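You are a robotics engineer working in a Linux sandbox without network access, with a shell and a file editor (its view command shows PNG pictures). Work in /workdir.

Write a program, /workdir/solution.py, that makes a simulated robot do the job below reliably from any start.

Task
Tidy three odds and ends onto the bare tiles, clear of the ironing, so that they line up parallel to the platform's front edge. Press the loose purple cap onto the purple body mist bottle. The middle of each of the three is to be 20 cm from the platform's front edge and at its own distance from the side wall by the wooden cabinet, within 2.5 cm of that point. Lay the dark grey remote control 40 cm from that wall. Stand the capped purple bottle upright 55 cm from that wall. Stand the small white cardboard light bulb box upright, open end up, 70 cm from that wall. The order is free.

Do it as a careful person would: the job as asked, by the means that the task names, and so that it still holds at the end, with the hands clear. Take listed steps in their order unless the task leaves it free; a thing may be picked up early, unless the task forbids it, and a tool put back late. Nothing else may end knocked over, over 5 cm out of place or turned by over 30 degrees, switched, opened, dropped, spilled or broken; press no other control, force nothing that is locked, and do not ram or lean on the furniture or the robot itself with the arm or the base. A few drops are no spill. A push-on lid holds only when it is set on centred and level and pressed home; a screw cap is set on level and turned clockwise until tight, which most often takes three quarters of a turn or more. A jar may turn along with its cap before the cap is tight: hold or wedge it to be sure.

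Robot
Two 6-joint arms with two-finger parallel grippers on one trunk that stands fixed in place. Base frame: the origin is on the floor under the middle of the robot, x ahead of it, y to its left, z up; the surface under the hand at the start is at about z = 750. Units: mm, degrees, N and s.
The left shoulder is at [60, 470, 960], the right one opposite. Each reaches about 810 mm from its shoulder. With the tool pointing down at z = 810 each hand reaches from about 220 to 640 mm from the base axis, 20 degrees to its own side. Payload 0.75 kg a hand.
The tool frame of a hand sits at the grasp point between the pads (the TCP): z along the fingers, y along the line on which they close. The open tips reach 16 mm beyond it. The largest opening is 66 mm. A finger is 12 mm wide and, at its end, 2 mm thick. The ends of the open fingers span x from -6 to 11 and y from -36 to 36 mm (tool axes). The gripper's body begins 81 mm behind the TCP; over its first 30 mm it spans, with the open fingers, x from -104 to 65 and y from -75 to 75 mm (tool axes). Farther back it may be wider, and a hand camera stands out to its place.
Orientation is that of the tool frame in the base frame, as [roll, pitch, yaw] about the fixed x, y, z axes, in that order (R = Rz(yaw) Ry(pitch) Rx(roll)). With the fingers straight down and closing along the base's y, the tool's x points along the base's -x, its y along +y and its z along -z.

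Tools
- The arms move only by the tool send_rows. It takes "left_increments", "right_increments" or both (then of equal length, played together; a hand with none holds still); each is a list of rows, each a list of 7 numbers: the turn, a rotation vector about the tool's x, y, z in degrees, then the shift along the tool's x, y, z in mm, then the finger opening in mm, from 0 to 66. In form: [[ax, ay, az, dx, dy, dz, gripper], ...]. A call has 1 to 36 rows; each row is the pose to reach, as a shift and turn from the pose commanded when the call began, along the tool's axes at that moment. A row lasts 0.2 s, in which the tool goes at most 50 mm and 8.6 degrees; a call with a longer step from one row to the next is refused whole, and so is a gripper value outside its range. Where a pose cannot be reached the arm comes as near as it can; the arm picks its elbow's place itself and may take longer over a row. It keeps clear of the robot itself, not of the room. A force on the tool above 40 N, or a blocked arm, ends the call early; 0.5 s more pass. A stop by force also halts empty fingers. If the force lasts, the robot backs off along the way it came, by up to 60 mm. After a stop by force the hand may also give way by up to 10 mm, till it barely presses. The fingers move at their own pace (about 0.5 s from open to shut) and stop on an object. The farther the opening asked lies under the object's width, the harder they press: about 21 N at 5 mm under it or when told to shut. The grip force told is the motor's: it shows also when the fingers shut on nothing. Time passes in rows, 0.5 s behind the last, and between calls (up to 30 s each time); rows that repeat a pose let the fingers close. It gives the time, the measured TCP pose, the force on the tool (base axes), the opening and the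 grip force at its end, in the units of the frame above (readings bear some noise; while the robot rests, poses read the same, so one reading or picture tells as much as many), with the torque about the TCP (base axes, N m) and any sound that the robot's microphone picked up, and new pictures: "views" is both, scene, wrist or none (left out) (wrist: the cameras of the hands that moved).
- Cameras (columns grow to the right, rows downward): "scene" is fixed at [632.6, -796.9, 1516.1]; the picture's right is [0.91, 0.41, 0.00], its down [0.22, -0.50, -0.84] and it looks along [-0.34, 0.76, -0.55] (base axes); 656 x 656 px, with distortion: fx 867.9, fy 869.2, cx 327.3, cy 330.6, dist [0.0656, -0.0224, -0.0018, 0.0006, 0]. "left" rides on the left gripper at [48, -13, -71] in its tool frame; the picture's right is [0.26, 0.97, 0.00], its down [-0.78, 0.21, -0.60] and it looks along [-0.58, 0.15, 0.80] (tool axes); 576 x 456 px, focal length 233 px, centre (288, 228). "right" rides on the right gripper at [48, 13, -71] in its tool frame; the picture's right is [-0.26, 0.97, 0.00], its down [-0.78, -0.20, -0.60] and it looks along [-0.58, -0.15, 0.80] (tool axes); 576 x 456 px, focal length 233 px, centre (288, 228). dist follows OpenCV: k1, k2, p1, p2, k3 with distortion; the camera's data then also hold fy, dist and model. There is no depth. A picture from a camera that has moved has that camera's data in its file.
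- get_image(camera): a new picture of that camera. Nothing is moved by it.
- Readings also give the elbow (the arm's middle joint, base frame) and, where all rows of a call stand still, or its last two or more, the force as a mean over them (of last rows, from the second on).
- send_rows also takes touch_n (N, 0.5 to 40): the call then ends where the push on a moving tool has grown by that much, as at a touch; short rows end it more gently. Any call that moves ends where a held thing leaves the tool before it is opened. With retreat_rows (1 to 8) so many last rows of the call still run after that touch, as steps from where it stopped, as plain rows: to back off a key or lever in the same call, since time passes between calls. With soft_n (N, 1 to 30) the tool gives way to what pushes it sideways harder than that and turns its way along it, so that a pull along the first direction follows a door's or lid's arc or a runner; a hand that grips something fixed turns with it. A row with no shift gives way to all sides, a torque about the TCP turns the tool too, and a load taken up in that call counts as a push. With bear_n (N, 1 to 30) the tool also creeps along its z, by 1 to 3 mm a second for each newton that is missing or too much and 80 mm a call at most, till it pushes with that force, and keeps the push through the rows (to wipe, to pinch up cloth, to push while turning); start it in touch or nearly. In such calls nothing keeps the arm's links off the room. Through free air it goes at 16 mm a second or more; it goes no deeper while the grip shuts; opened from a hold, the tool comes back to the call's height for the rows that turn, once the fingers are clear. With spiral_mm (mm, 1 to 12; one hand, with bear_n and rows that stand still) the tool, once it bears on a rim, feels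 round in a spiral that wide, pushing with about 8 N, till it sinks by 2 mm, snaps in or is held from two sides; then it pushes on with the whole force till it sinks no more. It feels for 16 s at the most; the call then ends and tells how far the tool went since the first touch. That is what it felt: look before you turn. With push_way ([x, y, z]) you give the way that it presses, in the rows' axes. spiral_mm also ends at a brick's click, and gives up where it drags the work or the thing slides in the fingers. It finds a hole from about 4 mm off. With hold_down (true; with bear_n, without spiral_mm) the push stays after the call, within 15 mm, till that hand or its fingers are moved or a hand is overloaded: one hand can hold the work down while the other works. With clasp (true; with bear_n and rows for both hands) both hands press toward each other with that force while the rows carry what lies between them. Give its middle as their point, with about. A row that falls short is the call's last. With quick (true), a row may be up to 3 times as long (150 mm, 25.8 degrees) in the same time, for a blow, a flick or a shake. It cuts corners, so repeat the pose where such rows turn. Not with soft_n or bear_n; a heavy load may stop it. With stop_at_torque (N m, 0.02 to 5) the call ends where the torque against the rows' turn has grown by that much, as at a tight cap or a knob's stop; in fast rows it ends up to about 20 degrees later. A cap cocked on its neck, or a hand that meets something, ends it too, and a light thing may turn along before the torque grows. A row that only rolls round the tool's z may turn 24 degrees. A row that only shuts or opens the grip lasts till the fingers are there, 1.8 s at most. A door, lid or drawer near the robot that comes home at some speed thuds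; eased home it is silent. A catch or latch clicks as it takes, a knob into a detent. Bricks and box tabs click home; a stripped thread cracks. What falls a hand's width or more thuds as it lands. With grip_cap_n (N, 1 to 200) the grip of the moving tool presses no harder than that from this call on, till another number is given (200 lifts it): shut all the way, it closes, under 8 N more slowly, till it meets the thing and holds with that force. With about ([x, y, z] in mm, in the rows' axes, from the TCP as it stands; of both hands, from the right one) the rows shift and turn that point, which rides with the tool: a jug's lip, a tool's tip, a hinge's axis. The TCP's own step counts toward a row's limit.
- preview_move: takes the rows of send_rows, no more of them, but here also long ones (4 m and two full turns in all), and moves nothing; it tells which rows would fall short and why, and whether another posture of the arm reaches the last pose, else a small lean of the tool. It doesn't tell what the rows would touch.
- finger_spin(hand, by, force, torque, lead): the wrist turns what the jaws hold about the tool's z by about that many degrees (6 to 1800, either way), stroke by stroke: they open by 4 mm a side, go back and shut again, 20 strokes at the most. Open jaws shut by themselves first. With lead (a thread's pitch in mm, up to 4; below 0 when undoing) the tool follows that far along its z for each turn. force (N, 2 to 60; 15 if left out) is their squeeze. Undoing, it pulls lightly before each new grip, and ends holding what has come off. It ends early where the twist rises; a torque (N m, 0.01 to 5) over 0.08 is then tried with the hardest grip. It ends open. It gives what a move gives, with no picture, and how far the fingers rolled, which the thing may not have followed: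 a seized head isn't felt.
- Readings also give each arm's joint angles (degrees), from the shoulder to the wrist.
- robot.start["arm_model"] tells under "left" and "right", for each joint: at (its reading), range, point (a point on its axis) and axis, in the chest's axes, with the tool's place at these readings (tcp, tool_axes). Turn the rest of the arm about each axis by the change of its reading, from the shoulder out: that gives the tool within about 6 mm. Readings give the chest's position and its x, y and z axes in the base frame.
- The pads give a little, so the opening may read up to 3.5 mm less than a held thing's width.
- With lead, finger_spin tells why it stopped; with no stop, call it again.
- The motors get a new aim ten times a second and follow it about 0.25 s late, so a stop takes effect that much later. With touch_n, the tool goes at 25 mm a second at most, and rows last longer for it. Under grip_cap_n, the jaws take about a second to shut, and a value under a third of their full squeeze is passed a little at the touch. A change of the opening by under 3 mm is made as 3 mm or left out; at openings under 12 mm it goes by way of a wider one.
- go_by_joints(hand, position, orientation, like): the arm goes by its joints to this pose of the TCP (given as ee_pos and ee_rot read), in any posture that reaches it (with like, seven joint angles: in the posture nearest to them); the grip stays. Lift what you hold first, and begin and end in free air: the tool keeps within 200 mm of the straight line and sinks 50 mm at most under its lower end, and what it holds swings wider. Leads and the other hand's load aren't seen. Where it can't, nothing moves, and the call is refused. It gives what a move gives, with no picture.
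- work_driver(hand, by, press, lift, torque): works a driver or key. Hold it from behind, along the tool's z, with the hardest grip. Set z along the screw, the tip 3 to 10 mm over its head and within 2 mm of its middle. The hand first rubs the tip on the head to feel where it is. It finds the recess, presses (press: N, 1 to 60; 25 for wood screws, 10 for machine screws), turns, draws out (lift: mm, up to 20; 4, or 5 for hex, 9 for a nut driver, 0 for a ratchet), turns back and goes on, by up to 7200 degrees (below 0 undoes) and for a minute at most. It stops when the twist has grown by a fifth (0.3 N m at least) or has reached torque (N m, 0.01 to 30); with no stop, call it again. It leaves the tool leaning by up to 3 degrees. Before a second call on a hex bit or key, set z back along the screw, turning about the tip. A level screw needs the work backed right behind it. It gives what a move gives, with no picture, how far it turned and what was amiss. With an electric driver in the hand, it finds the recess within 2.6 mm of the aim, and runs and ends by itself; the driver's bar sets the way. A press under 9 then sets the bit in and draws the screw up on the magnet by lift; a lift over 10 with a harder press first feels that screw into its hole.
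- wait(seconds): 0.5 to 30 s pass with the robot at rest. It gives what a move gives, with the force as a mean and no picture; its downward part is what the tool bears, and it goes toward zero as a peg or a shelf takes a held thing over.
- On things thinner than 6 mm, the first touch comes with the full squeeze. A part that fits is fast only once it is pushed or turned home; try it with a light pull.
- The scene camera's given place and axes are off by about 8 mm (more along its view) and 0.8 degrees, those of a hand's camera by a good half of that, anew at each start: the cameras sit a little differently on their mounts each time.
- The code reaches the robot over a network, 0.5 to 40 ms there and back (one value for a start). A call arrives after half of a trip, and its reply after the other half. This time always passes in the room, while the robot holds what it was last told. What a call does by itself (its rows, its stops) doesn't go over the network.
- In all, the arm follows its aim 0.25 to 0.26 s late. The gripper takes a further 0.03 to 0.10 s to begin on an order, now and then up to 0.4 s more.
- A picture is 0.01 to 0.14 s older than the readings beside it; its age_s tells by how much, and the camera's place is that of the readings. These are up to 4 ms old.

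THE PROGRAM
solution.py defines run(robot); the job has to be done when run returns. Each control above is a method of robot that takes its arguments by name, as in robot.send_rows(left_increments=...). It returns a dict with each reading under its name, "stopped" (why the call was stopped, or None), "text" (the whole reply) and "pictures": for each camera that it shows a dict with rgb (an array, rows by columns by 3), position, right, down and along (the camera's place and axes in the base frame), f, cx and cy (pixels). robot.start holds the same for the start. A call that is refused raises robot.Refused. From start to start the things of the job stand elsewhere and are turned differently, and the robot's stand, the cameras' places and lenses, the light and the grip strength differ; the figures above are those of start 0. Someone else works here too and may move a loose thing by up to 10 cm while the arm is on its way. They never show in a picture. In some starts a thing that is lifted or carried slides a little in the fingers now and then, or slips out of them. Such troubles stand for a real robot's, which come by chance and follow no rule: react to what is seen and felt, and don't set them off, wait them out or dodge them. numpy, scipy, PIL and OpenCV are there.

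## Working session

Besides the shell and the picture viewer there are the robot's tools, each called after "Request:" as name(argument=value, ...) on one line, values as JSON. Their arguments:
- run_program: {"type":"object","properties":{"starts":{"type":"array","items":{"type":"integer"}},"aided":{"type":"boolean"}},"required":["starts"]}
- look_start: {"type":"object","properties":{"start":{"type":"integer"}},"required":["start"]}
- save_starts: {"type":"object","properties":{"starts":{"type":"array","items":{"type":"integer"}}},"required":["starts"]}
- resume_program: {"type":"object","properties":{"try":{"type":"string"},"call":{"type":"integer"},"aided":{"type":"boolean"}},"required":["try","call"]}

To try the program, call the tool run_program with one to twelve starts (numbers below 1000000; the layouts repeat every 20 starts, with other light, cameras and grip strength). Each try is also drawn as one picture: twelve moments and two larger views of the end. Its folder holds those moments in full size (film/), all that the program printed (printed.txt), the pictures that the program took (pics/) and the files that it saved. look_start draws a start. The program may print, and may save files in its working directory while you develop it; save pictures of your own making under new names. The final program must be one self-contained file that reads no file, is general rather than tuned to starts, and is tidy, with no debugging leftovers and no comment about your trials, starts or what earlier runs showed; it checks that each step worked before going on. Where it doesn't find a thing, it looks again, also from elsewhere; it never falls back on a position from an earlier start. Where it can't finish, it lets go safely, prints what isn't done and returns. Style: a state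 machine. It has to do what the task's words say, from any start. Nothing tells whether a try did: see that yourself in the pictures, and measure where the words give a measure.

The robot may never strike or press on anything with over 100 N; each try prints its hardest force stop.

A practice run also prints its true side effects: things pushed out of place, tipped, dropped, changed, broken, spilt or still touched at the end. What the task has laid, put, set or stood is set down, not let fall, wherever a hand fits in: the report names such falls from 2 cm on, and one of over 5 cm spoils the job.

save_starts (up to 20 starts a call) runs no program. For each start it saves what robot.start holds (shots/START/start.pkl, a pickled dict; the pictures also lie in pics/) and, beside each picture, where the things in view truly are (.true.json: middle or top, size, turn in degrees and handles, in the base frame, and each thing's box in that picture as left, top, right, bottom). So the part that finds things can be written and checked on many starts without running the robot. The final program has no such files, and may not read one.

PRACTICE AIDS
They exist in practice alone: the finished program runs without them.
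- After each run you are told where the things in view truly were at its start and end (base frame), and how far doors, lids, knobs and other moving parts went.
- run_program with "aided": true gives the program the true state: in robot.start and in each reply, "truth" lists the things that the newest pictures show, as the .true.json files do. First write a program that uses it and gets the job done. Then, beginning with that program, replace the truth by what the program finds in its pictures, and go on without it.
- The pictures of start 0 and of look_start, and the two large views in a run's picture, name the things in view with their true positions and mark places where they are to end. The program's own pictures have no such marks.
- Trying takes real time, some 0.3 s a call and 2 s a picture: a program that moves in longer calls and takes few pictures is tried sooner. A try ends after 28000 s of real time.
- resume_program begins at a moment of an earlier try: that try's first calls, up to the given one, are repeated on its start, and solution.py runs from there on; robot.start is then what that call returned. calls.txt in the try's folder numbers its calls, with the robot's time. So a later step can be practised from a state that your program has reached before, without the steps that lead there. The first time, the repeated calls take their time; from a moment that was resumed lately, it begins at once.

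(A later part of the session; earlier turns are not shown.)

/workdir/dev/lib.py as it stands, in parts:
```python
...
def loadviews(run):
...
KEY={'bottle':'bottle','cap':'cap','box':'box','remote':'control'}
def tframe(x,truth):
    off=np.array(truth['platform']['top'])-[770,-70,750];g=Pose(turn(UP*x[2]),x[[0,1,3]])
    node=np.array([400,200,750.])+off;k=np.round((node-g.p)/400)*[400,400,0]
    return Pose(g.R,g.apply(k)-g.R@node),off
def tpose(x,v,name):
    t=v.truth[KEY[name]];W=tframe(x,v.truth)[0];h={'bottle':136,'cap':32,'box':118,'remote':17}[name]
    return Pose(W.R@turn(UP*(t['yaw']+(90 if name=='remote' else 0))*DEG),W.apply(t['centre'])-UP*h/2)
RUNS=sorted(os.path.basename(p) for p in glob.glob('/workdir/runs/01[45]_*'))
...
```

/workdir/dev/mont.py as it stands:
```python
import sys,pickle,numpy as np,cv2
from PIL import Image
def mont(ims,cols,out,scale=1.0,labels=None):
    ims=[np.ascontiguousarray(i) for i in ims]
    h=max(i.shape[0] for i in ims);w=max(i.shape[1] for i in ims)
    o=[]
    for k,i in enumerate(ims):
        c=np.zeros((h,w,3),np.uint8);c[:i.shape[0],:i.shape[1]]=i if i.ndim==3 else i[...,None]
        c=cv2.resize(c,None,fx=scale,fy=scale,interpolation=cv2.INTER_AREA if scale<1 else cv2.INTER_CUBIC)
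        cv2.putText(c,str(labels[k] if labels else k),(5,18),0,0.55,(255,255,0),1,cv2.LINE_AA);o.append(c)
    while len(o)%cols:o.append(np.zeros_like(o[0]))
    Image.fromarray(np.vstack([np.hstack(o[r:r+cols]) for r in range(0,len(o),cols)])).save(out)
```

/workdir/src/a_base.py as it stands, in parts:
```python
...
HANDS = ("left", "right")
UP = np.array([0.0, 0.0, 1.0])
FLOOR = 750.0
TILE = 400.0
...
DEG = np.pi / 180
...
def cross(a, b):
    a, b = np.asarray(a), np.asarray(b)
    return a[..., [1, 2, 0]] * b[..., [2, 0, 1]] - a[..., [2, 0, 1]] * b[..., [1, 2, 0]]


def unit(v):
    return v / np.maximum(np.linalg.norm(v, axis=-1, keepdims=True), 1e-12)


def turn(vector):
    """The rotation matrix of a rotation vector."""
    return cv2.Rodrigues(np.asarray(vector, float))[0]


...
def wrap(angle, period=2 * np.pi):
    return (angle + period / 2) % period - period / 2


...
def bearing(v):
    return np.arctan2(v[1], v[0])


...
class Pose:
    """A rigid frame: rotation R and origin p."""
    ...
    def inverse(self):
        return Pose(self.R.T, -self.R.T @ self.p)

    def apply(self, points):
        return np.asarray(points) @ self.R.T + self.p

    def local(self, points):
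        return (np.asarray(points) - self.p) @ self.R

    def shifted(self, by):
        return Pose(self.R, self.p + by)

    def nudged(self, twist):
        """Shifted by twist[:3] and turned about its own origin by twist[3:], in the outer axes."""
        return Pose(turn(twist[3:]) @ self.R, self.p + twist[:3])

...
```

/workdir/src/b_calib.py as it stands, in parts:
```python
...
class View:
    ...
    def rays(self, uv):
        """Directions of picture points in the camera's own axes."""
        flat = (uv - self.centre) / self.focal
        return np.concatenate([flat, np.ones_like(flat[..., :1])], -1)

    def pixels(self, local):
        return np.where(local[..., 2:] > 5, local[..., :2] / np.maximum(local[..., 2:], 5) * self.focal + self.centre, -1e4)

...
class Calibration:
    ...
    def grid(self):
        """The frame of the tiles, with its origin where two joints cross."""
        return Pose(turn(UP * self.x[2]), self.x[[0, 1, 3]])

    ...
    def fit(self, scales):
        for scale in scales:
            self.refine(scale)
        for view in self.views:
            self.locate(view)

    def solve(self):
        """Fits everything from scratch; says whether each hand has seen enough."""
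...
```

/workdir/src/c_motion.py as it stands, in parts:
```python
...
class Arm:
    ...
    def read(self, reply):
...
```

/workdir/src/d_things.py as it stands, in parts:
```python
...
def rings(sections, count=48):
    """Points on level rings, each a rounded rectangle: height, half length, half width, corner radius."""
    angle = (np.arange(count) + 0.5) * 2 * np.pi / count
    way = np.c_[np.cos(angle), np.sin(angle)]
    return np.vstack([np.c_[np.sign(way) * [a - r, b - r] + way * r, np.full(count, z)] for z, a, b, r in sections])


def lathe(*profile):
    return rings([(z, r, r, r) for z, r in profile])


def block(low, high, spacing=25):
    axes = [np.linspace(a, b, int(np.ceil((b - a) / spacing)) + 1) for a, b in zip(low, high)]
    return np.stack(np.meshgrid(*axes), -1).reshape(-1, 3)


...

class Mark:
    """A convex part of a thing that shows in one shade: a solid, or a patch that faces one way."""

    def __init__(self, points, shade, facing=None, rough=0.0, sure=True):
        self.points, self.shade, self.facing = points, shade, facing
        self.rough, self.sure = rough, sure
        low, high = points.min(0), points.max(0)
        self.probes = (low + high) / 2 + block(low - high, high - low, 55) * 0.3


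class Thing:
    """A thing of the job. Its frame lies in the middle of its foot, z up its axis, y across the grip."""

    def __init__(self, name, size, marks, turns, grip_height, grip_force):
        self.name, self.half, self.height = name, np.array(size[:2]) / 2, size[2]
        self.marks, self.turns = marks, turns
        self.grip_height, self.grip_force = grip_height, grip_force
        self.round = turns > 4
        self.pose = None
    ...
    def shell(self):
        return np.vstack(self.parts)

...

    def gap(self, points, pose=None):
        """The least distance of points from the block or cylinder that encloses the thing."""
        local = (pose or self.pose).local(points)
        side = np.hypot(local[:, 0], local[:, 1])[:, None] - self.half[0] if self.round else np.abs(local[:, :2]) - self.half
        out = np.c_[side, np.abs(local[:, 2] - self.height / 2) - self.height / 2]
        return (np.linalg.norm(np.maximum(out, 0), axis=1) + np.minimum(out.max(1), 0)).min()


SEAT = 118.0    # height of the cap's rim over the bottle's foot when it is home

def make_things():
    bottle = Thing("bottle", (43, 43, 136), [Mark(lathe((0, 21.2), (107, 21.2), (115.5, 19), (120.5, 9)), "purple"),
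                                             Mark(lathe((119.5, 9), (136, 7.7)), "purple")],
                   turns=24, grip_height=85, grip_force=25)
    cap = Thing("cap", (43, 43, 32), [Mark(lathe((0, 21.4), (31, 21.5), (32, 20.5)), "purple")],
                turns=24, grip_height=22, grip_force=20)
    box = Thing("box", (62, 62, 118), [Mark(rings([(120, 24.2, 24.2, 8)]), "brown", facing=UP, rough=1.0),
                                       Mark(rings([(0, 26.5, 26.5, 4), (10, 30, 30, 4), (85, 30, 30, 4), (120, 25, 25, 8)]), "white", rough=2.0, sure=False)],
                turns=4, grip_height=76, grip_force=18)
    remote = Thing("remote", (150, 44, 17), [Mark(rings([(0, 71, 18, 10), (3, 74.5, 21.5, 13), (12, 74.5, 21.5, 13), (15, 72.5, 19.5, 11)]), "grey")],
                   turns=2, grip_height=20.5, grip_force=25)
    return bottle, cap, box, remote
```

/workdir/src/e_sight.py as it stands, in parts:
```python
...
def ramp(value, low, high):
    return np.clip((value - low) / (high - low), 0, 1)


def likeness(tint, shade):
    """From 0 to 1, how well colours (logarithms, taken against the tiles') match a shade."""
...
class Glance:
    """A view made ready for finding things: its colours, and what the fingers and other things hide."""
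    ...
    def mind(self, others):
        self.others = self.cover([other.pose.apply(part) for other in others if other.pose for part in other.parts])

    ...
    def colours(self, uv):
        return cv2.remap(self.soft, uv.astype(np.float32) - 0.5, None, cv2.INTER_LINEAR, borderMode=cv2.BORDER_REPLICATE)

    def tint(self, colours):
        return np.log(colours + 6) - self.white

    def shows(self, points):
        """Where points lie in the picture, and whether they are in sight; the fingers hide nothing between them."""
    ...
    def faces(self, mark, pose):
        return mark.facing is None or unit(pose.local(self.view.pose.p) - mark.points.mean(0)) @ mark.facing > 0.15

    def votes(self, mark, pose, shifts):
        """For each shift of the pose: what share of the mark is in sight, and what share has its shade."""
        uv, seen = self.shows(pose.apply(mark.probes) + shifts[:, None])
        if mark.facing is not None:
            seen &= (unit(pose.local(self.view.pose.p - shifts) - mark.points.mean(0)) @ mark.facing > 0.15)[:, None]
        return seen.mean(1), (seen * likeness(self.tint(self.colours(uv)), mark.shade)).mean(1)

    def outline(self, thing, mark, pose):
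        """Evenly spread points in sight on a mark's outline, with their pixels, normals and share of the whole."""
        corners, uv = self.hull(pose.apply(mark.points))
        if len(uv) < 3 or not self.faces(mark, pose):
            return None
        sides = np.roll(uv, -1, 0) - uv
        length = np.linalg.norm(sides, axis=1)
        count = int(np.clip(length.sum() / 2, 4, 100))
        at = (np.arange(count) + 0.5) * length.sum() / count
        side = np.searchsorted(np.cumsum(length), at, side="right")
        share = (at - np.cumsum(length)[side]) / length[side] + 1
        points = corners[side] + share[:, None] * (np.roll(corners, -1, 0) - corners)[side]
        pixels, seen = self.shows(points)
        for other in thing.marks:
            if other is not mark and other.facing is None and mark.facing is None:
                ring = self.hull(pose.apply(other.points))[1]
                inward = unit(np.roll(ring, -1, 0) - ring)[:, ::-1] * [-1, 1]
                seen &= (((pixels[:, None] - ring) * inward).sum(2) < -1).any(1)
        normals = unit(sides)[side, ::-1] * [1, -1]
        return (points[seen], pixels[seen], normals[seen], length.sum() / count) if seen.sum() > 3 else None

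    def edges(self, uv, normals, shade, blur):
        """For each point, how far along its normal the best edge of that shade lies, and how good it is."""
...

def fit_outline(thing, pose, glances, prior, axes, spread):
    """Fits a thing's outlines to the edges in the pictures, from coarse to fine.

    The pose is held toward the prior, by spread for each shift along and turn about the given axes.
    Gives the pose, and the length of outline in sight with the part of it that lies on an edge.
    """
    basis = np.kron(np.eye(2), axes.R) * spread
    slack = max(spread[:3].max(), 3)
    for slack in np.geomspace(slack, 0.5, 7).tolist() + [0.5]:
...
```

View /workdir/tmp/a.png

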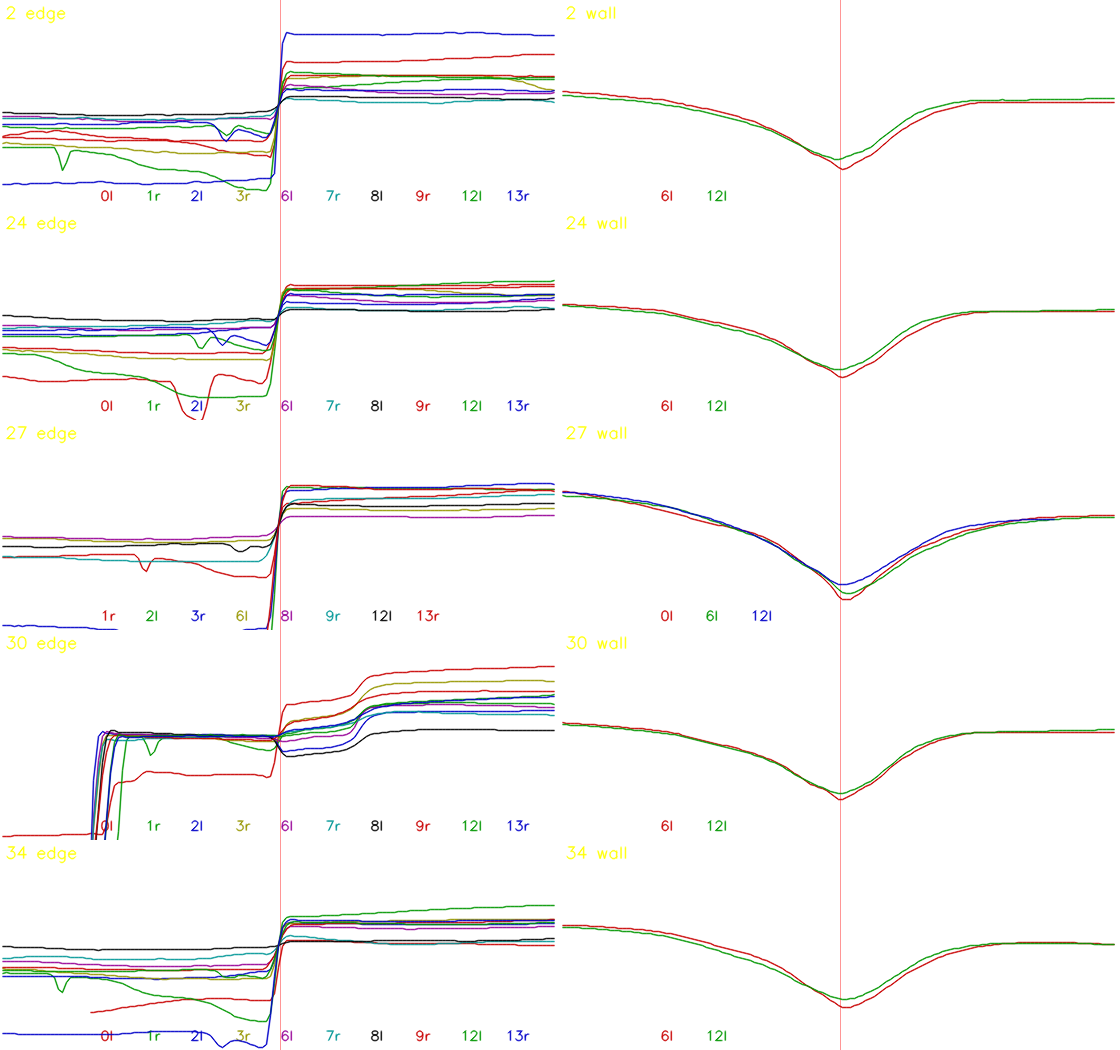

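```bash
cd /workdir; python - <<'EOF'
s=open('/workdir/src/d_things.py').read()
a=s.index('class Mark:');b=s.index('class Thing:')
s=s[:a]+'''class Mark:
    """A convex part of a thing that shows in one shade: a solid, or a patch that faces one way."""

    def __init__(self, points, shade, facing=None, rough=0.0):
        self.points, self.shade, self.facing, self.rough = points, shade, facing, rough
        low, high = points.min(0), points.max(0)
        self.centre = (low + high) / 2
        self.probes = self.centre + 0.3 * block(low - high, high - low, 45)
        self.area = np.sort(high - low)[1:].prod()


'''+s[b:]
s=s[:s.index('def make_things')]+'''def make_things():
    bottle = [Mark(lathe((0, 21.2), (107, 21.2)), "purple"),
              Mark(lathe((107, 21.2), (115.6, 19), (120.5, 9)), "purple"),
              Mark(lathe((120.5, 9), (136, 7.7)), "purple")]
    cap = [Mark(lathe((0, 21.4), (31, 21.5), (32, 20.5)), "purple")]
    box = [Mark(rings([(120, 24.2, 24.2, 8)]), "brown", facing=UP, rough=1),
           Mark(rings([(0, 27, 27, 4), (10, 30, 30, 4), (85, 30, 30, 4), (120, 25, 25, 8)]), "white", rough=2)]
    remote = [Mark(rings([(0, 71, 18, 10), (3, 75, 22, 13), (12, 75, 22, 13), (15, 73, 20, 11)]), "grey", rough=1)]
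    return (Thing("bottle", (43, 43, 136), bottle, turns=24, grip_height=85, grip_force=25),
            Thing("cap", (43, 43, 32), cap, turns=24, grip_height=22, grip_force=20),
            Thing("box", (62, 62, 120), box, turns=4, grip_height=76, grip_force=18),
            Thing("remote", (150, 44, 17), remote, turns=2, grip_height=20.5, grip_force=25))
'''
s=s.replace('''    def gap(self, points, pose=None):''','''    def rests(self):
        """The ways in which it can stand or lie on a level floor at height 0, with its first mark over the origin."""
        upright = [turn(UP * angle * DEG) for angle in range(0, 360 // self.turns, 15)]
        lying = [turn(UP * angle * DEG) @ turn([0, np.pi / 2, 0]) for angle in range(0, 360, 15)]
        return [Pose(R, [*-(R @ self.marks[0].centre)[:2], -(self.shell() @ R[2]).min()])
                for R in upright + (lying if self.height > self.half.min() else [])]

    def gap(self, points, pose=None):''')
open('/workdir/src/d_things.py','w').write(s)

s=open('/workdir/src/e_sight.py').read()
s=s.replace('''        return mark.facing is None or unit(pose.local(self.view.pose.p) - mark.points.mean(0)) @ mark.facing > 0.15
''','''        return mark.facing is None or unit(pose.local(self.view.pose.p) - mark.centre) @ mark.facing > 0.15
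''')
a=s.index('    def votes(');b=s.index('    def outline(')
s=s[:a]+'''    def match(self, points, shade):
        """For rows of points: the share in sight, and the share in sight that has the shade."""
        uv, seen = self.shows(points)
        return np.array([seen.mean(1), (seen * likeness(self.tint(self.colours(uv)), shade)).mean(1)])

'''+s[b:]
s=s.replace('''        for other in thing.marks:
            if other is not mark and other.facing is None and mark.facing is None:
''','''        eye = pose.local(self.view.pose.p)
        for other in thing.marks if mark.facing is None else ():
            if other.facing is None and np.linalg.norm(other.centre - eye) < np.linalg.norm(mark.centre - eye):
''').replace('''                seen &= (((pixels[:, None] - ring) * inward).sum(2) < -1).any(1)''','''                seen &= (((pixels[:, None] - ring) * inward).sum(2) < -1).any(1) | (len(ring) == 0)''')
a=s.index('def fit_outline')
s=s[:a]+'''def coverage(thing, pose, glances, shifts=np.zeros((1, 3))):
    """For each shift of the pose: how much of the thing is in sight, and how much of that has its shade."""
    total = np.zeros((2, len(shifts)))
    for mark in thing.marks:
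        weight = 0.2 * mark.area if mark.shade == "white" else mark.area
        for glance in glances:
            if glance.faces(mark, pose.shifted(shifts.mean(0))):
                total += weight * glance.match(pose.apply(mark.probes) + shifts[:, None], mark.shade)
    return total / thing.marks[0].area


def fit_outline(thing, pose, glances, frame, spread):
    """Fits a thing's outlines to the edges in the pictures, from coarse to fine.

    It may stray from the pose by about spread: three shifts along the frame's axes, three turns about them.
    Gives the new pose, the length of outline in sight and the part of that which lies on an edge.
    """
    basis = np.kron(np.eye(2), frame.R) * spread
    held, strayed = frame.inverse() @ pose, np.zeros(6)
    for slack in [*np.geomspace(max(spread[:3]), 0.5, 7), 0.5]:
        info, pull, seen, found = np.eye(6), -strayed, 0, 0
        for glance in glances:
            view = glance.view
            for mark in thing.marks:
                outline = glance.outline(thing, mark, pose)
                if outline is None:
                    continue
                points, uv, normals, spacing = outline
                zoom = view.focal[0] / view.pose.local(points)[:, 2]
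                blur = np.hypot(1.2, np.hypot(slack, mark.rough) * zoom)
                offsets, worth = glance.edges(uv, normals, mark.shade, blur)
                by_shift = np.c_[normals, -(normals * view.rays(uv)[:, :2]).sum(1)] @ view.pose.R.T * zoom[:, None]
                jac = np.c_[by_shift, cross(points - (pose @ held.inverse()).p, by_shift)] @ basis
                weight = worth * spacing / zoom / 5 / blur ** 2
                info += jac.T @ (jac * weight[:, None])
                pull += jac.T @ (offsets * weight)
                if mark.shade != "white":
                    seen, found = seen + (spacing / zoom).sum(), found + (spacing / zoom * worth).sum()
        strayed = strayed + np.linalg.solve(info, pull)
        pose = frame.nudged(basis @ strayed) @ held
    return pose, seen, found


class Sight:
    """Measures the platform and finds the things in the pictures of the hands' cameras."""

    def __init__(self, calib, things):
        self.calib, self.things = calib, things
        self.white, self.spots, self.overview = {}, None, []

    def glances(self, views):
        return [Glance(view, self.white[view.camera]) for view in views]

    def balance(self, views):
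        """Takes the colour of the tiles as each camera's white."""
        tiles = block((270, -500, FLOOR), (420, 500, FLOOR), 15)[None]
        for hand in HANDS:
            tints = []
            for glance in [Glance(view, 0) for view in views if view.camera == hand]:
                uv, seen = glance.shows(tiles)
                tints.append(glance.tint(glance.colours(uv))[seen])
            light = np.vstack(tints).mean(1, keepdims=True)
            self.white[hand] = np.median(np.vstack(tints) - light, 0) + np.median(light)

    def brightness(self, glances, xs, ys):
        """How light the floor is in each picture at a mesh of points in grid axes; NaN where it is out of sight."""
        x, y = np.meshgrid(xs, ys, indexing="ij")
        points, maps = self.calib.grid.apply(np.dstack([x, y, 0 * x])), []
        for glance in glances:
            uv, seen = glance.shows(points)
            near = np.linalg.norm(points - glance.view.pose.p, axis=2) < 560
            maps.append(np.where(seen & near, glance.tint(glance.colours(uv)).mean(2), np.nan))
        return np.array(maps)

    def front_edge(self, glances):
        """Where the joints that run toward the robot end, along the grid's x, or None."""
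        xs = np.arange(120, 400.0) + self.calib.grid.local(np.zeros(3))[0]
        light = self.brightness(glances, xs, (TILE * np.arange(-3, 3)[:, None] + [-7, -1, 0, 1, 7]).ravel())
        light = light.reshape(len(glances), len(xs), -1, 5)
        joint = ramp(light[..., [0, 4]].min(3) - light[..., 1:4].min(3), 0.02, 0.12)
        share = np.nansum(joint, (0, 2)) / (np.isfinite(joint).sum((0, 2)) + 1)
        step = ndi.gaussian_filter1d(share, 6, order=1, mode="nearest") * 6 * np.sqrt(2 * np.pi)
        return xs[step.argmax()] if step.max() > 0.3 else None

    def side_wall(self, glances, edge):
        """Where the floor darkens into the foot of the wall on the left, along the grid's y, or None."""
        ys = np.arange(450, 900.0) + self.calib.grid.local(np.zeros(3))[1]
        slopes = np.diff(self.brightness(glances, edge + np.arange(30, 450, 5), ys), axis=2).reshape(-1, len(ys) - 1)
        slopes = [column[np.isfinite(column)] for column in slopes.T]
        light = np.cumsum([0] + [np.median(column) if len(column) > 30 else 0 for column in slopes])
        light = ndi.gaussian_filter1d(ndi.grey_closing(light, 13), 3)
        depth = np.minimum(light[:-80], light[80:]) - light[40:-40]
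        middle = depth.argmax() + 40
        return ys[middle - 20 + light[middle - 20:middle + 20].argmin()] if depth.max() > 0.1 else None

    def site(self, views):
        """The frame in the corner of the front edge and the side wall, or None."""
        self.balance(views)
        glances = self.glances(views)
        edge = self.front_edge(glances)
        wall = None if edge is None else self.side_wall(glances, edge)
        if wall is None:
            return None
        site = self.calib.grid @ Pose(np.eye(3), [edge, wall, 0])
        self.spots = site.apply(block((0, -1250, 0), (480, 0, 0), 8))
        return site

    def refit(self, thing, pose, glances, within):
        """Fits a thing that rests on the floor, or a little askew on the hem of the ironing."""
        foot = thing.middle(pose) * [1, 1, 0] + UP * self.calib.floor
        spin = 1e-4 if thing.round and pose.R[2, 2] > 0.7 else 10 * DEG
        return fit_outline(thing, pose, glances, Pose(np.eye(3), foot), np.array([within, within, 0.5, DEG, DEG, spin]))

    def find(self, thing, glances):
        """Tries each way of resting on all spots that show the thing's shade, and fits the best few."""
        mark, likely, tries = thing.marks[0], {}, []
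        for rest in thing.rests():
            height = round(rest.apply(mark.centre)[2])
            if height not in likely:
                seen, alike = sum(glance.match(self.spots[:, None] + UP * height, mark.shade) for glance in glances)
                likely[height] = self.spots[np.argsort(0.2 * seen - alike)[:100]]
            seen, alike = coverage(thing, rest, glances, likely[height])
            best = (alike - 0.4 * seen).argmax()
            tries.append((alike[best] - 0.4 * seen[best], rest.shifted(likely[height][best])))
        tries.sort(key=lambda item: -item[0])
        fits = []
        for _, pose in tries[:3] + [item for item in tries[3:] if item[1].R[2, 2] > 0.7][:1]:
            pose, length, found = self.refit(thing, pose, glances, 8)
            seen, alike = coverage(thing, pose, glances)[:, 0]
            fits.append((found - 0.3 * length, pose, length, found, seen, alike))
        self.fits = sorted(fits, key=lambda fit: -fit[0])
        _, pose, length, found, seen, alike = self.fits[0]
        return pose if seen > 0.6 and alike > 0.5 * seen and found > 0.3 * length else None

    def search(self, things, views):
        """Sets the poses of the things, and gives those that were not found."""
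        self.overview = self.glances(views)
        for thing in self.things:
            thing.pose = None
        for thing in things:
            for glance in self.overview:
                glance.mind([other for other in things if other is not thing])
            thing.pose = self.find(thing, self.overview)
        return [thing for thing in things if thing.pose is None]
'''
open('/workdir/src/e_sight.py','w').write(s)
EOF
cd dev; cat >> lib.py <<'EOF'
class Cal:
    def __init__(s,x): s.floor=x[3];s.grid=Pose(turn(UP*x[2]),x[[0,1,3]])
def cap_on(b,c):
    b.marks=b.marks[:2]+[Mark(c.marks[0].points+UP*SEAT,'purple')];b.height=SEAT+32
def tours(V):
    out=[V[8:14]];cur=[]
    for v in V[14:]:
        if v.tag=='look':
            cur.append(v)
            if len(cur)==6: out.append(cur);cur=[]
    return out
def truth_of(tour):
    T=dict(tour[-1].truth);return T
EOF
cat > q8.py <<'EOF'
from lib import *
for run in RUNS:
    st,x,V=loadviews(run);s=Sight(Cal(x),make_things());t0=time.time();S=s.site(V[:14]);F,off=tframe(x,V[-1].truth)
    print(run,S and F.local(S.p)-off-[210,680,750],'%.1fs'%(time.time()-t0))
EOF
python q8.py
cat > q9.py <<'EOF'
from lib import *
for run in RUNS[int(sys.argv[1])::int(sys.argv[2])]:
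    st,x,V=loadviews(run);T=make_things();s=Sight(Cal(x),T);s.site(V[:14]);find=s.find;info={}
    def f2(t,g):
        p=find(t,g);info[t.name]=s.fits;return p
    s.find=f2;capped=False
    for k,tour in enumerate(tours(V)):
        if tour[0].job['capped'] and not capped: capped=True;cap_on(T[0],T[1])
        L=[t for t in T if not(capped and t.name=='cap')];t0=time.time();s.search(L,tour);o=''
        for t in L:
            p0=tpose(x,tour[-1],t.name);sc,p,ln,fo,se,al=info[t.name][0];h={'bottle':68,'box':59}.get(t.name,t.height/2)
            e=p.apply(UP*h)-p0.apply(UP*h);dy=0 if t.round else wrap(bearing(p.R[:,0])-bearing(p0.R[:,0]),2*np.pi/t.turns)/DEG
            bad=t.pose is None or np.linalg.norm(e)>3 or abs(dy)>3 or p.R[2,2]<.9
            o+=f" |{'!!' if bad else ''}{t.name[:3]} {np.linalg.norm(e):.1f}{'' if t.round else ' %.0fd'%dy} e{fo/max(ln,1):.2f} s{se:.1f} a{al/max(se,.01):.2f}"
        print(run[9:],k,'%.1fs'%(time.time()-t0),o,flush=True)
EOF
python q9.py 0 2 > ../tmp/o1.txt 2>&1 & python q9.py 1 2 > ../tmp/o2.txt 2>&1; wait; cat ../tmp/o1.txt ../tmp/o2.txt
```

```text
014_start0 [-0.1  3.3  0. ] 0.2s
014_start2 [-1.6  0.8  0. ] 0.2s
015_start21 [-0.1  1.8  0. ] 0.2s
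015_start23 [-0.9  1.9  0. ] 0.2s
015_start24 [-1.1  0.3  0. ] 0.2s
015_start25 [0.2 4.3 0. ] 0.2s
015_start26 [-0.8  3.7  0. ] 0.2s
015_start27 [-1.2  3.3  0. ] 0.2s
015_start28 [-1.5  1.4  0. ] 0.2s
015_start29 [-0.6  2.9  0. ] 0.2s
015_start30 [-0.9  0.   0. ] 0.2s
015_start31 [-0.9  0.3  0. ] 0.2s
015_start33 [0.5 4.1 0. ] 0.2s
015_start34 [-1.4  2.8  0. ] 0.2s
0 0 1.2s  |bot 0.2 e0.65 s6.1 a0.92 |cap 0.3 e0.97 s2.0 a1.00 |box 0.9 -0d e0.98 s2.0 a0.97 |rem 0.8 1d e0.83 s2.6 a1.00
0 1 1.2s  |bot 0.6 e0.67 s5.5 a0.89 |cap 0.4 e0.97 s2.0 a1.00 |box 0.7 1d e0.96 s2.5 a0.95 |rem 0.8 0d e0.80 s2.8 a1.00
0 2 1.2s  |bot 0.8 e0.64 s6.8 a0.93 |box 1.2 0d e0.96 s2.5 a0.95 |rem 0.8 0d e0.81 s2.7 a1.00
0 3 1.1s  |bot 0.9 e0.64 s6.6 a0.94 |!!box 7.8 35d e0.34 s3.7 a0.73 |rem 0.9 0d e0.83 s2.8 a0.99
0 4 1.2s  |bot 1.0 e0.60 s6.8 a0.92 |box 1.0 0d e0.88 s4.9 a0.90 |rem 0.8 0d e0.79 s2.9 a1.00
0 5 1.3s  |bot 0.5 e0.58 s6.8 a0.92 |box 1.0 1d e0.88 s4.8 a0.90 |rem 0.8 0d e0.85 s2.7 a0.95
21 0 1.4s  |bot 0.8 e0.62 s6.0 a0.90 |cap 0.2 e0.94 s2.0 a0.99 |box 1.7 0d e0.86 s3.2 a0.93 |rem 1.0 0d e0.94 s2.0 a1.00
21 1 1.7s  |bot 0.5 e0.65 s5.1 a0.87 |cap 0.4 e0.93 s2.0 a0.99 |box 1.4 1d e0.86 s3.2 a0.88 |rem 1.1 0d e0.93 s2.0 a1.00
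21 2 1.1s  |bot 0.7 e0.62 s6.2 a0.91 |box 1.5 1d e0.88 s2.9 a0.87 |rem 0.9 0d e0.94 s2.0 a1.00
21 3 1.2s  |bot 0.4 e0.63 s5.9 a0.91 |box 1.2 0d e0.88 s3.2 a0.96 |rem 1.2 0d e0.93 s2.0 a1.00
21 4 1.5s  |bot 1.0 e0.59 s6.1 a0.91 |box 1.3 0d e0.90 s3.9 a0.94 |rem 1.4 -0d e0.93 s2.0 a1.00
21 5 1.3s  |bot 0.9 e0.57 s6.3 a0.91 |box 0.6 -0d e0.90 s3.9 a0.93 |rem 1.2 0d e0.66 s2.5 a1.00
21 6 1.2s  |bot 0.6 e0.56 s6.3 a0.91 |box 1.0 -1d e0.91 s3.9 a0.93 |rem 0.7 -0d e0.82 s2.3 a0.99
24 0 1.4s  |bot 0.3 e0.68 s6.7 a0.94 |cap 0.5 e0.95 s2.8 a1.00 |box 1.1 -1d e0.82 s4.8 a0.70 |rem 0.4 0d e0.75 s3.0 a0.98
24 1 1.4s  |bot 0.3 e0.68 s6.6 a0.92 |cap 0.8 e0.96 s2.6 a1.00 |box 1.5 -1d e0.82 s4.7 a0.67 |rem 0.6 0d e0.79 s3.0 a0.99
24 2 1.3s  |bot 0.6 e0.66 s8.0 a0.94 |box 1.2 -1d e0.82 s4.8 a0.68 |rem 0.5 0d e0.78 s3.0 a0.98
24 3 1.6s  |bot 0.5 e0.64 s8.0 a0.94 |box 1.0 1d e0.83 s6.6 a0.83 |rem 0.6 0d e0.77 s3.0 a1.00
24 4 1.2s  |bot 0.4 e0.62 s8.0 a0.94 |box 0.9 1d e0.84 s6.6 a0.83 |!!rem 22.7 -0d e0.52 s3.2 a0.78
26 0 1.5s  |bot 0.6 e0.63 s7.1 a0.89 |cap 0.3 e0.97 s2.0 a1.00 |box 1.7 -2d e0.92 s5.7 a0.94 |rem 0.8 0d e0.86 s3.0 a0.99
26 1 1.4s  |bot 1.2 e0.62 s5.3 a0.88 |cap 0.4 e0.97 s2.0 a1.00 |box 1.9 -0d e0.96 s4.2 a0.96 |rem 0.8 0d e0.87 s3.0 a0.99
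26 2 1.2s  |bot 0.4 e0.64 s6.6 a0.91 |box 1.4 1d e0.85 s4.0 a0.96 |rem 0.9 0d e0.89 s3.0 a0.99
26 3 1.5s  |bot 0.6 e0.63 s6.3 a0.88 |box 0.9 0d e0.92 s3.6 a0.93 |rem 1.0 0d e0.89 s3.0 a1.00
26 4 1.2s  |bot 0.8 e0.60 s6.7 a0.88 |box 1.0 0d e0.93 s3.5 a0.93 |rem 0.7 0d e0.85 s2.3 a0.98
28 0 1.2s  |bot 0.4 e0.70 s3.5 a0.96 |cap 0.6 e0.94 s2.5 a1.00 |box 0.8 -0d e0.81 s4.3 a0.70 |rem 1.0 0d e0.79 s3.3 a0.97
28 1 1.5s  |bot 0.3 e0.65 s6.6 a0.92 |cap 0.8 e0.94 s2.4 a1.00 |box 0.6 -1d e0.83 s4.0 a0.71 |rem 0.9 0d e0.76 s3.2 a0.96
28 2 1.2s  |bot 1.0 e0.65 s8.0 a0.96 |box 0.6 0d e0.83 s4.0 a0.71 |rem 0.9 0d e0.76 s3.3 a0.97
28 3 1.2s  |bot 1.1 e0.62 s8.0 a0.96 |box 1.5 1d e0.86 s6.6 a0.89 |rem 1.1 0d e0.75 s3.3 a0.96
28 4 1.6s  |bot 1.3 e0.62 s8.0 a0.95 |box 1.5 0d e0.88 s6.6 a0.89 |!!rem 24.7 -0d e0.46 s3.4 a0.69
30 0 2.0s  |bot 0.9 e0.65 s4.1 a0.97 |cap 0.6 e0.86 s2.0 a0.98 |box 1.8 1d e0.72 s4.4 a0.69 |rem 1.2 -0d e0.78 s3.0 a0.99
30 1 1.7s  |bot 0.5 e0.66 s5.3 a0.92 |cap 0.7 e0.93 s2.0 a1.00 |box 2.6 0d e0.77 s4.8 a0.71 |rem 1.0 0d e0.76 s3.0 a1.00
30 2 1.2s  |bot 0.9 e0.64 s6.2 a0.95 |box 2.8 -0d e0.78 s4.8 a0.71 |rem 1.1 -0d e0.75 s3.0 a0.99
30 3 1.4s  |bot 0.8 e0.62 s6.2 a0.95 |box 2.0 1d e0.84 s5.0 a0.78 |rem 1.4 -0d e0.75 s3.0 a0.99
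30 4 1.5s  |bot 0.9 e0.61 s6.2 a0.96 |box 2.2 1d e0.84 s4.9 a0.79 |!!rem 22.6 0d e0.55 s2.3 a0.86
33 0 2.3s  |bot 0.4 e0.61 s6.0 a0.90 |cap 0.3 e0.97 s2.0 a1.00 |box 1.5 -1d e0.83 s5.2 a0.79 |rem 0.9 0d e0.94 s2.0 a1.00
33 1 1.4s  |bot 1.5 e0.65 s5.0 a0.83 |cap 0.6 e0.97 s2.0 a1.00 |box 1.7 -1d e0.81 s5.4 a0.79 |rem 1.0 0d e0.92 s2.0 a1.00
33 2 1.2s  |bot 1.1 e0.67 s6.0 a0.86 |box 1.8 -1d e0.80 s5.4 a0.79 |rem 0.8 0d e0.91 s2.0 a1.00
33 3 1.3s  |bot 0.9 e0.67 s6.4 a0.86 |box 1.7 -1d e0.82 s5.3 a0.80 |rem 0.8 0d e0.94 s2.0 a1.00
33 4 1.9s  |bot 0.5 e0.61 s6.2 a0.81 |box 0.7 0d e0.93 s4.0 a0.93 |rem 0.8 0d e0.93 s2.0 a1.00
33 5 1.5s  |bot 0.4 e0.57 s6.4 a0.82 |box 0.7 0d e0.93 s4.0 a0.93 |rem 0.6 0d e0.79 s2.3 a0.99
2 0 2.0s  |bot 0.7 e0.70 s6.2 a0.95 |cap 0.7 e0.94 s2.3 a1.00 |box 1.6 -1d e0.81 s4.8 a0.71 |rem 0.7 0d e0.76 s3.3 a0.99
2 1 2.1s  |bot 0.7 e0.68 s6.5 a0.92 |cap 0.8 e0.96 s2.2 a1.00 |box 1.7 -1d e0.81 s4.8 a0.72 |rem 0.8 0d e0.75 s3.2 a0.98
2 2 1.6s  |bot 1.0 e0.66 s7.9 a0.95 |box 1.6 -1d e0.81 s4.8 a0.71 |rem 0.9 0d e0.75 s3.3 a0.99
2 3 1.3s  |bot 1.1 e0.65 s7.7 a0.95 |box 0.5 -0d e0.79 s6.4 a0.64 |rem 0.8 0d e0.75 s3.3 a0.99
2 4 1.3s  |bot 1.0 e0.63 s7.9 a0.95 |box 1.5 1d e0.87 s6.5 a0.82 |rem 0.8 0d e0.76 s3.2 a0.99
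2 5 1.4s  |bot 1.0 e0.61 s7.8 a0.95 |box 1.2 0d e0.86 s6.5 a0.82 |!!rem 23.0 0d e0.56 s3.4 a0.85
23 0 1.5s  |bot 0.8 e0.64 s6.4 a0.89 |cap 0.1 e0.77 s2.0 a0.84 |box 1.8 -1d e0.90 s3.1 a0.94 |rem 0.7 0d e0.90 s2.0 a0.99
23 1 1.6s  |bot 0.3 e0.64 s5.5 a0.91 |cap 0.3 e0.81 s2.0 a0.90 |box 1.7 2d e0.90 s3.3 a0.89 |rem 1.1 0d e0.89 s2.0 a1.00
23 2 1.2s  |bot 0.5 e0.63 s6.7 a0.93 |box 1.6 0d e0.93 s3.4 a0.93 |rem 0.7 0d e0.90 s2.0 a1.00
23 3 1.4s  |bot 0.5 e0.61 s6.6 a0.93 |box 0.6 1d e0.88 s4.0 a0.94 |rem 0.7 0d e0.93 s2.0 a1.00
23 4 1.2s  |bot 0.5 e0.54 s6.7 a0.92 |box 0.7 -1d e0.84 s4.5 a0.93 |!!rem 22.9 0d e0.61 s2.7 a0.94
25 0 1.3s  |bot 0.5 e0.69 s2.9 a0.96 |cap 0.8 e0.91 s1.1 a0.99 |box 0.6 1d e0.75 s5.6 a0.74 |rem 0.8 -0d e0.78 s3.0 a0.98
25 1 1.9s  |bot 0.5 e0.66 s5.0 a0.88 |cap 0.4 e0.94 s2.0 a1.00 |box 0.4 1d e0.75 s5.7 a0.74 |rem 0.7 -0d e0.82 s3.0 a0.99
25 2 1.4s  |bot 1.1 e0.67 s6.1 a0.90 |box 0.4 1d e0.75 s5.7 a0.74 |rem 0.6 -0d e0.83 s3.0 a0.97
25 3 1.2s  |bot 0.5 e0.60 s5.9 a0.87 |box 0.7 -0d e0.74 s4.0 a0.89 |rem 0.8 0d e0.82 s3.0 a0.98
25 4 1.1s  |bot 0.8 e0.62 s6.0 a0.86 |box 0.5 1d e0.78 s4.0 a0.88 |rem 1.2 -0d e0.83 s3.0 a0.99
25 5 1.4s  |bot 0.7 e0.61 s6.0 a0.86 |box 1.0 -0d e0.76 s4.2 a0.89 |!!rem 3.0 4d e0.65 s2.9 a1.00
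25 6 1.3s  |bot 0.7 e0.61 s6.0 a0.86 |box 0.8 -0d e0.78 s4.1 a0.87 |rem 0.4 -0d e0.69 s2.9 a0.99
25 7 1.2s  |bot 0.6 e0.61 s6.2 a0.87 |box 0.8 -0d e0.77 s4.2 a0.88 |rem 0.9 -0d e0.84 s2.3 a0.97
27 0 1.3s  |bot 0.4 e0.57 s5.9 a0.79 |cap 0.2 e0.95 s2.0 a1.00 |box 1.6 -3d e0.86 s5.2 a0.90 |rem 1.5 0d e0.90 s3.1 a0.99
27 1 1.5s  |bot 0.8 e0.65 s6.4 a0.84 |cap 0.2 e0.95 s2.0 a0.99 |box 1.5 -1d e0.85 s6.6 a0.91 |rem 1.3 -0d e0.90 s2.8 a0.99
27 2 1.7s  |bot 1.0 e0.63 s7.5 a0.88 |box 1.4 -1d e0.85 s6.6 a0.91 |rem 1.1 -0d e0.88 s2.4 a0.99
27 3 1.2s  |bot 0.7 e0.58 s7.5 a0.87 |box 1.9 -1d e0.85 s5.9 a0.93 |rem 1.2 -0d e0.86 s2.4 a0.98
27 4 1.2s  |bot 0.3 e0.57 s7.6 a0.85 |box 1.1 -1d e0.84 s5.9 a0.94 |rem 1.2 -0d e0.82 s2.8 a0.96
29 0 1.2s  |bot 0.3 e0.66 s3.1 a0.91 |cap 0.3 e0.95 s2.0 a0.99 |box 0.8 0d e0.88 s3.2 a0.92 |rem 0.7 -0d e0.79 s3.0 a1.00
29 1 1.2s  |bot 1.5 e0.64 s5.4 a0.87 |cap 0.3 e0.96 s2.0 a1.00 |box 0.7 -1d e0.89 s3.2 a0.92 |rem 0.8 -0d e0.82 s3.0 a1.00
29 2 1.1s  |bot 0.6 e0.66 s6.5 a0.89 |box 0.9 0d e0.90 s3.2 a0.92 |rem 0.7 -0d e0.80 s3.0 a1.00
29 3 1.2s  |bot 0.3 e0.59 s6.4 a0.85 |box 2.3 -0d e0.83 s4.7 a0.91 |rem 0.9 -0d e0.82 s3.0 a0.99
29 4 1.5s  |bot 0.3 e0.53 s6.6 a0.86 |box 2.5 -0d e0.82 s4.8 a0.93 |rem 1.1 0d e0.83 s2.3 a0.97
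31 0 1.3s  |bot 0.3 e0.74 s2.9 a0.95 |cap 0.2 e0.95 s2.0 a1.00 |box 0.9 1d e0.90 s1.8 a1.00 |rem 0.9 0d e0.79 s2.8 a0.99
31 1 1.4s  |bot 0.5 e0.63 s4.5 a0.92 |cap 0.7 e0.94 s2.0 a0.99 |box 1.3 -0d e0.81 s2.5 a0.92 |rem 0.8 0d e0.74 s3.0 a0.99
31 2 1.2s  |bot 0.6 e0.62 s5.6 a0.93 |box 1.4 -0d e0.83 s2.6 a0.90 |rem 0.8 0d e0.73 s3.0 a0.99
31 3 1.5s  |bot 0.6 e0.62 s6.0 a0.93 |box 0.4 -0d e0.80 s4.8 a0.62 |rem 0.6 0d e0.72 s3.0 a0.99
31 4 1.8s  |bot 0.9 e0.59 s5.8 a0.95 |box 1.5 1d e0.84 s4.9 a0.76 |rem 0.8 0d e0.73 s3.0 a0.99
31 5 1.7s  |bot 0.6 e0.57 s5.7 a0.93 |box 1.4 1d e0.84 s4.7 a0.75 |!!rem 22.4 -0d e0.62 s2.3 a0.90
34 0 1.8s  |bot 0.5 e0.60 s5.9 a0.92 |cap 0.2 e0.95 s2.0 a1.00 |box 1.4 -0d e0.80 s6.1 a0.77 |rem 0.7 0d e0.86 s3.4 a0.98
34 1 2.0s  |bot 0.7 e0.64 s6.7 a0.89 |cap 0.2 e0.95 s2.0 a0.99 |box 1.0 0d e0.83 s7.0 a0.79 |rem 0.9 0d e0.81 s3.3 a0.99
34 2 1.3s  |bot 1.0 e0.62 s7.8 a0.91 |box 0.9 0d e0.84 s7.2 a0.79 |rem 0.7 0d e0.81 s3.2 a0.97
34 3 1.2s  |bot 0.9 e0.57 s8.1 a0.91 |box 0.5 1d e0.86 s6.1 a0.88 |rem 0.6 0d e0.81 s3.1 a0.98
34 4 1.4s  |bot 0.8 e0.56 s8.0 a0.91 |box 0.3 1d e0.85 s6.1 a0.88 |rem 0.8 -0d e0.81 s3.2 a0.94
```

```bash
cd /workdir; python - <<'EOF'
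s=open('/workdir/src/d_things.py').read()
s=s.replace('''        self.probes = self.centre + 0.3 * block(low - high, high - low, 45)
''','''        spokes = points[np.linspace(0, len(points), 14, endpoint=False).astype(int)] - self.centre
        self.probes = self.centre + np.vstack([0.85 * spokes, 0.4 * spokes[::2]])
''')
open('/workdir/src/d_things.py','w').write(s)
s=open('/workdir/src/e_sight.py').read()
s=s.replace('''        for _, pose in tries[:3] + [item for item in tries[3:] if item[1].R[2, 2] > 0.7][:1]:
            pose, length, found = self.refit(thing, pose, glances, 8)
''','''        for _, pose in tries[:3] + [item for item in tries[3:] if item[1].R[2, 2] > 0.7][:2]:
            for within in (12, 4):
                pose, length, found = self.refit(thing, pose, glances, within)
''').replace("[:100]]","[:150]]")
open('/workdir/src/e_sight.py','w').write(s)
EOF
cd dev; cat > q9.py <<'EOF'
from lib import *
from collections import defaultdict
from multiprocessing import Pool
def one(run):
    R=[];st,x,V=loadviews(run);T=make_things();s=Sight(Cal(x),T);s.site(V[:14]);find=s.find;info={}
    def f2(t,g):
        p=find(t,g);info[t.name]=s.fits;return p
    s.find=f2;capped=False
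    for k,tour in enumerate(tours(V)):
        if tour[0].job['capped'] and not capped: capped=True;cap_on(T[0],T[1])
        L=[t for t in T if not(capped and t.name=='cap')];t0=time.time();s.search(L,tour);dt=time.time()-t0
        for t in L:
            p0=tpose(x,tour[-1],t.name);sc,p,ln,fo,se,al=info[t.name][0];h={'bottle':68,'box':59}.get(t.name,t.height/2)
            e=p.apply(UP*h)-p0.apply(UP*h);dy=0 if t.round else wrap(bearing(p.R[:,0])-bearing(p0.R[:,0]),2*np.pi/t.turns)/DEG
            bad=t.pose is None or np.linalg.norm(e)>3 or abs(dy)>3 or p.R[2,2]<.9
            if bad: print(run[9:],k,t.name,t.pose is None,e,'%.0fd'%dy,p.R[2,2].round(2),f'e{fo/max(ln,1):.2f} s{se:.1f} a{al/max(se,.01):.2f}',flush=True)
            R.append((t.name,[np.linalg.norm(e),abs(dy),fo/max(ln,1),se,al/max(se,.01),dt]))
    return R
if __name__=='__main__':
    cv2.setNumThreads(1)
    R=sum(Pool(2).map(one,RUNS,1),[]);np.set_printoptions(precision=2)
    for n in KEY:
        a=np.array([r for k,r in R if k==n]);print(n,len(a),'min',a.min(0),'med',np.median(a,0),'max',a.max(0))
EOF
export OMP_NUM_THREADS=1; python q9.py
```

```text
30 1 box False [-0.5  3.   0.4] 0d 1.0 e0.77 s4.5 a0.77
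30 2 box False [-0.5  3.   0.2] 0d 1.0 e0.78 s4.6 a0.78
bottle 79 min [0.24 0.   0.54 2.93 0.74 1.55] med [0.67 0.   0.63 6.34 0.86 1.84] max [1.62 0.   0.74 7.97 0.91 3.1 ]
cap 28 min [0.13 0.   0.77 1.19 0.84 1.62] med [0.42 0.   0.95 2.   0.96 1.88] max [0.83 0.   0.97 2.76 1.   3.1 ]
box 79 min [0.49 0.02 0.72 1.94 0.66 1.55] med [1.47 0.63 0.84 4.48 0.81 1.84] max [3.07 2.47 0.98 7.18 0.95 3.1 ]
remote 79 min [0.31 0.   0.66 2.   0.58 1.55] med [0.9  0.17 0.81 2.9  0.85 1.84] max [1.86 0.6  0.94 3.52 0.91 3.1 ]
```

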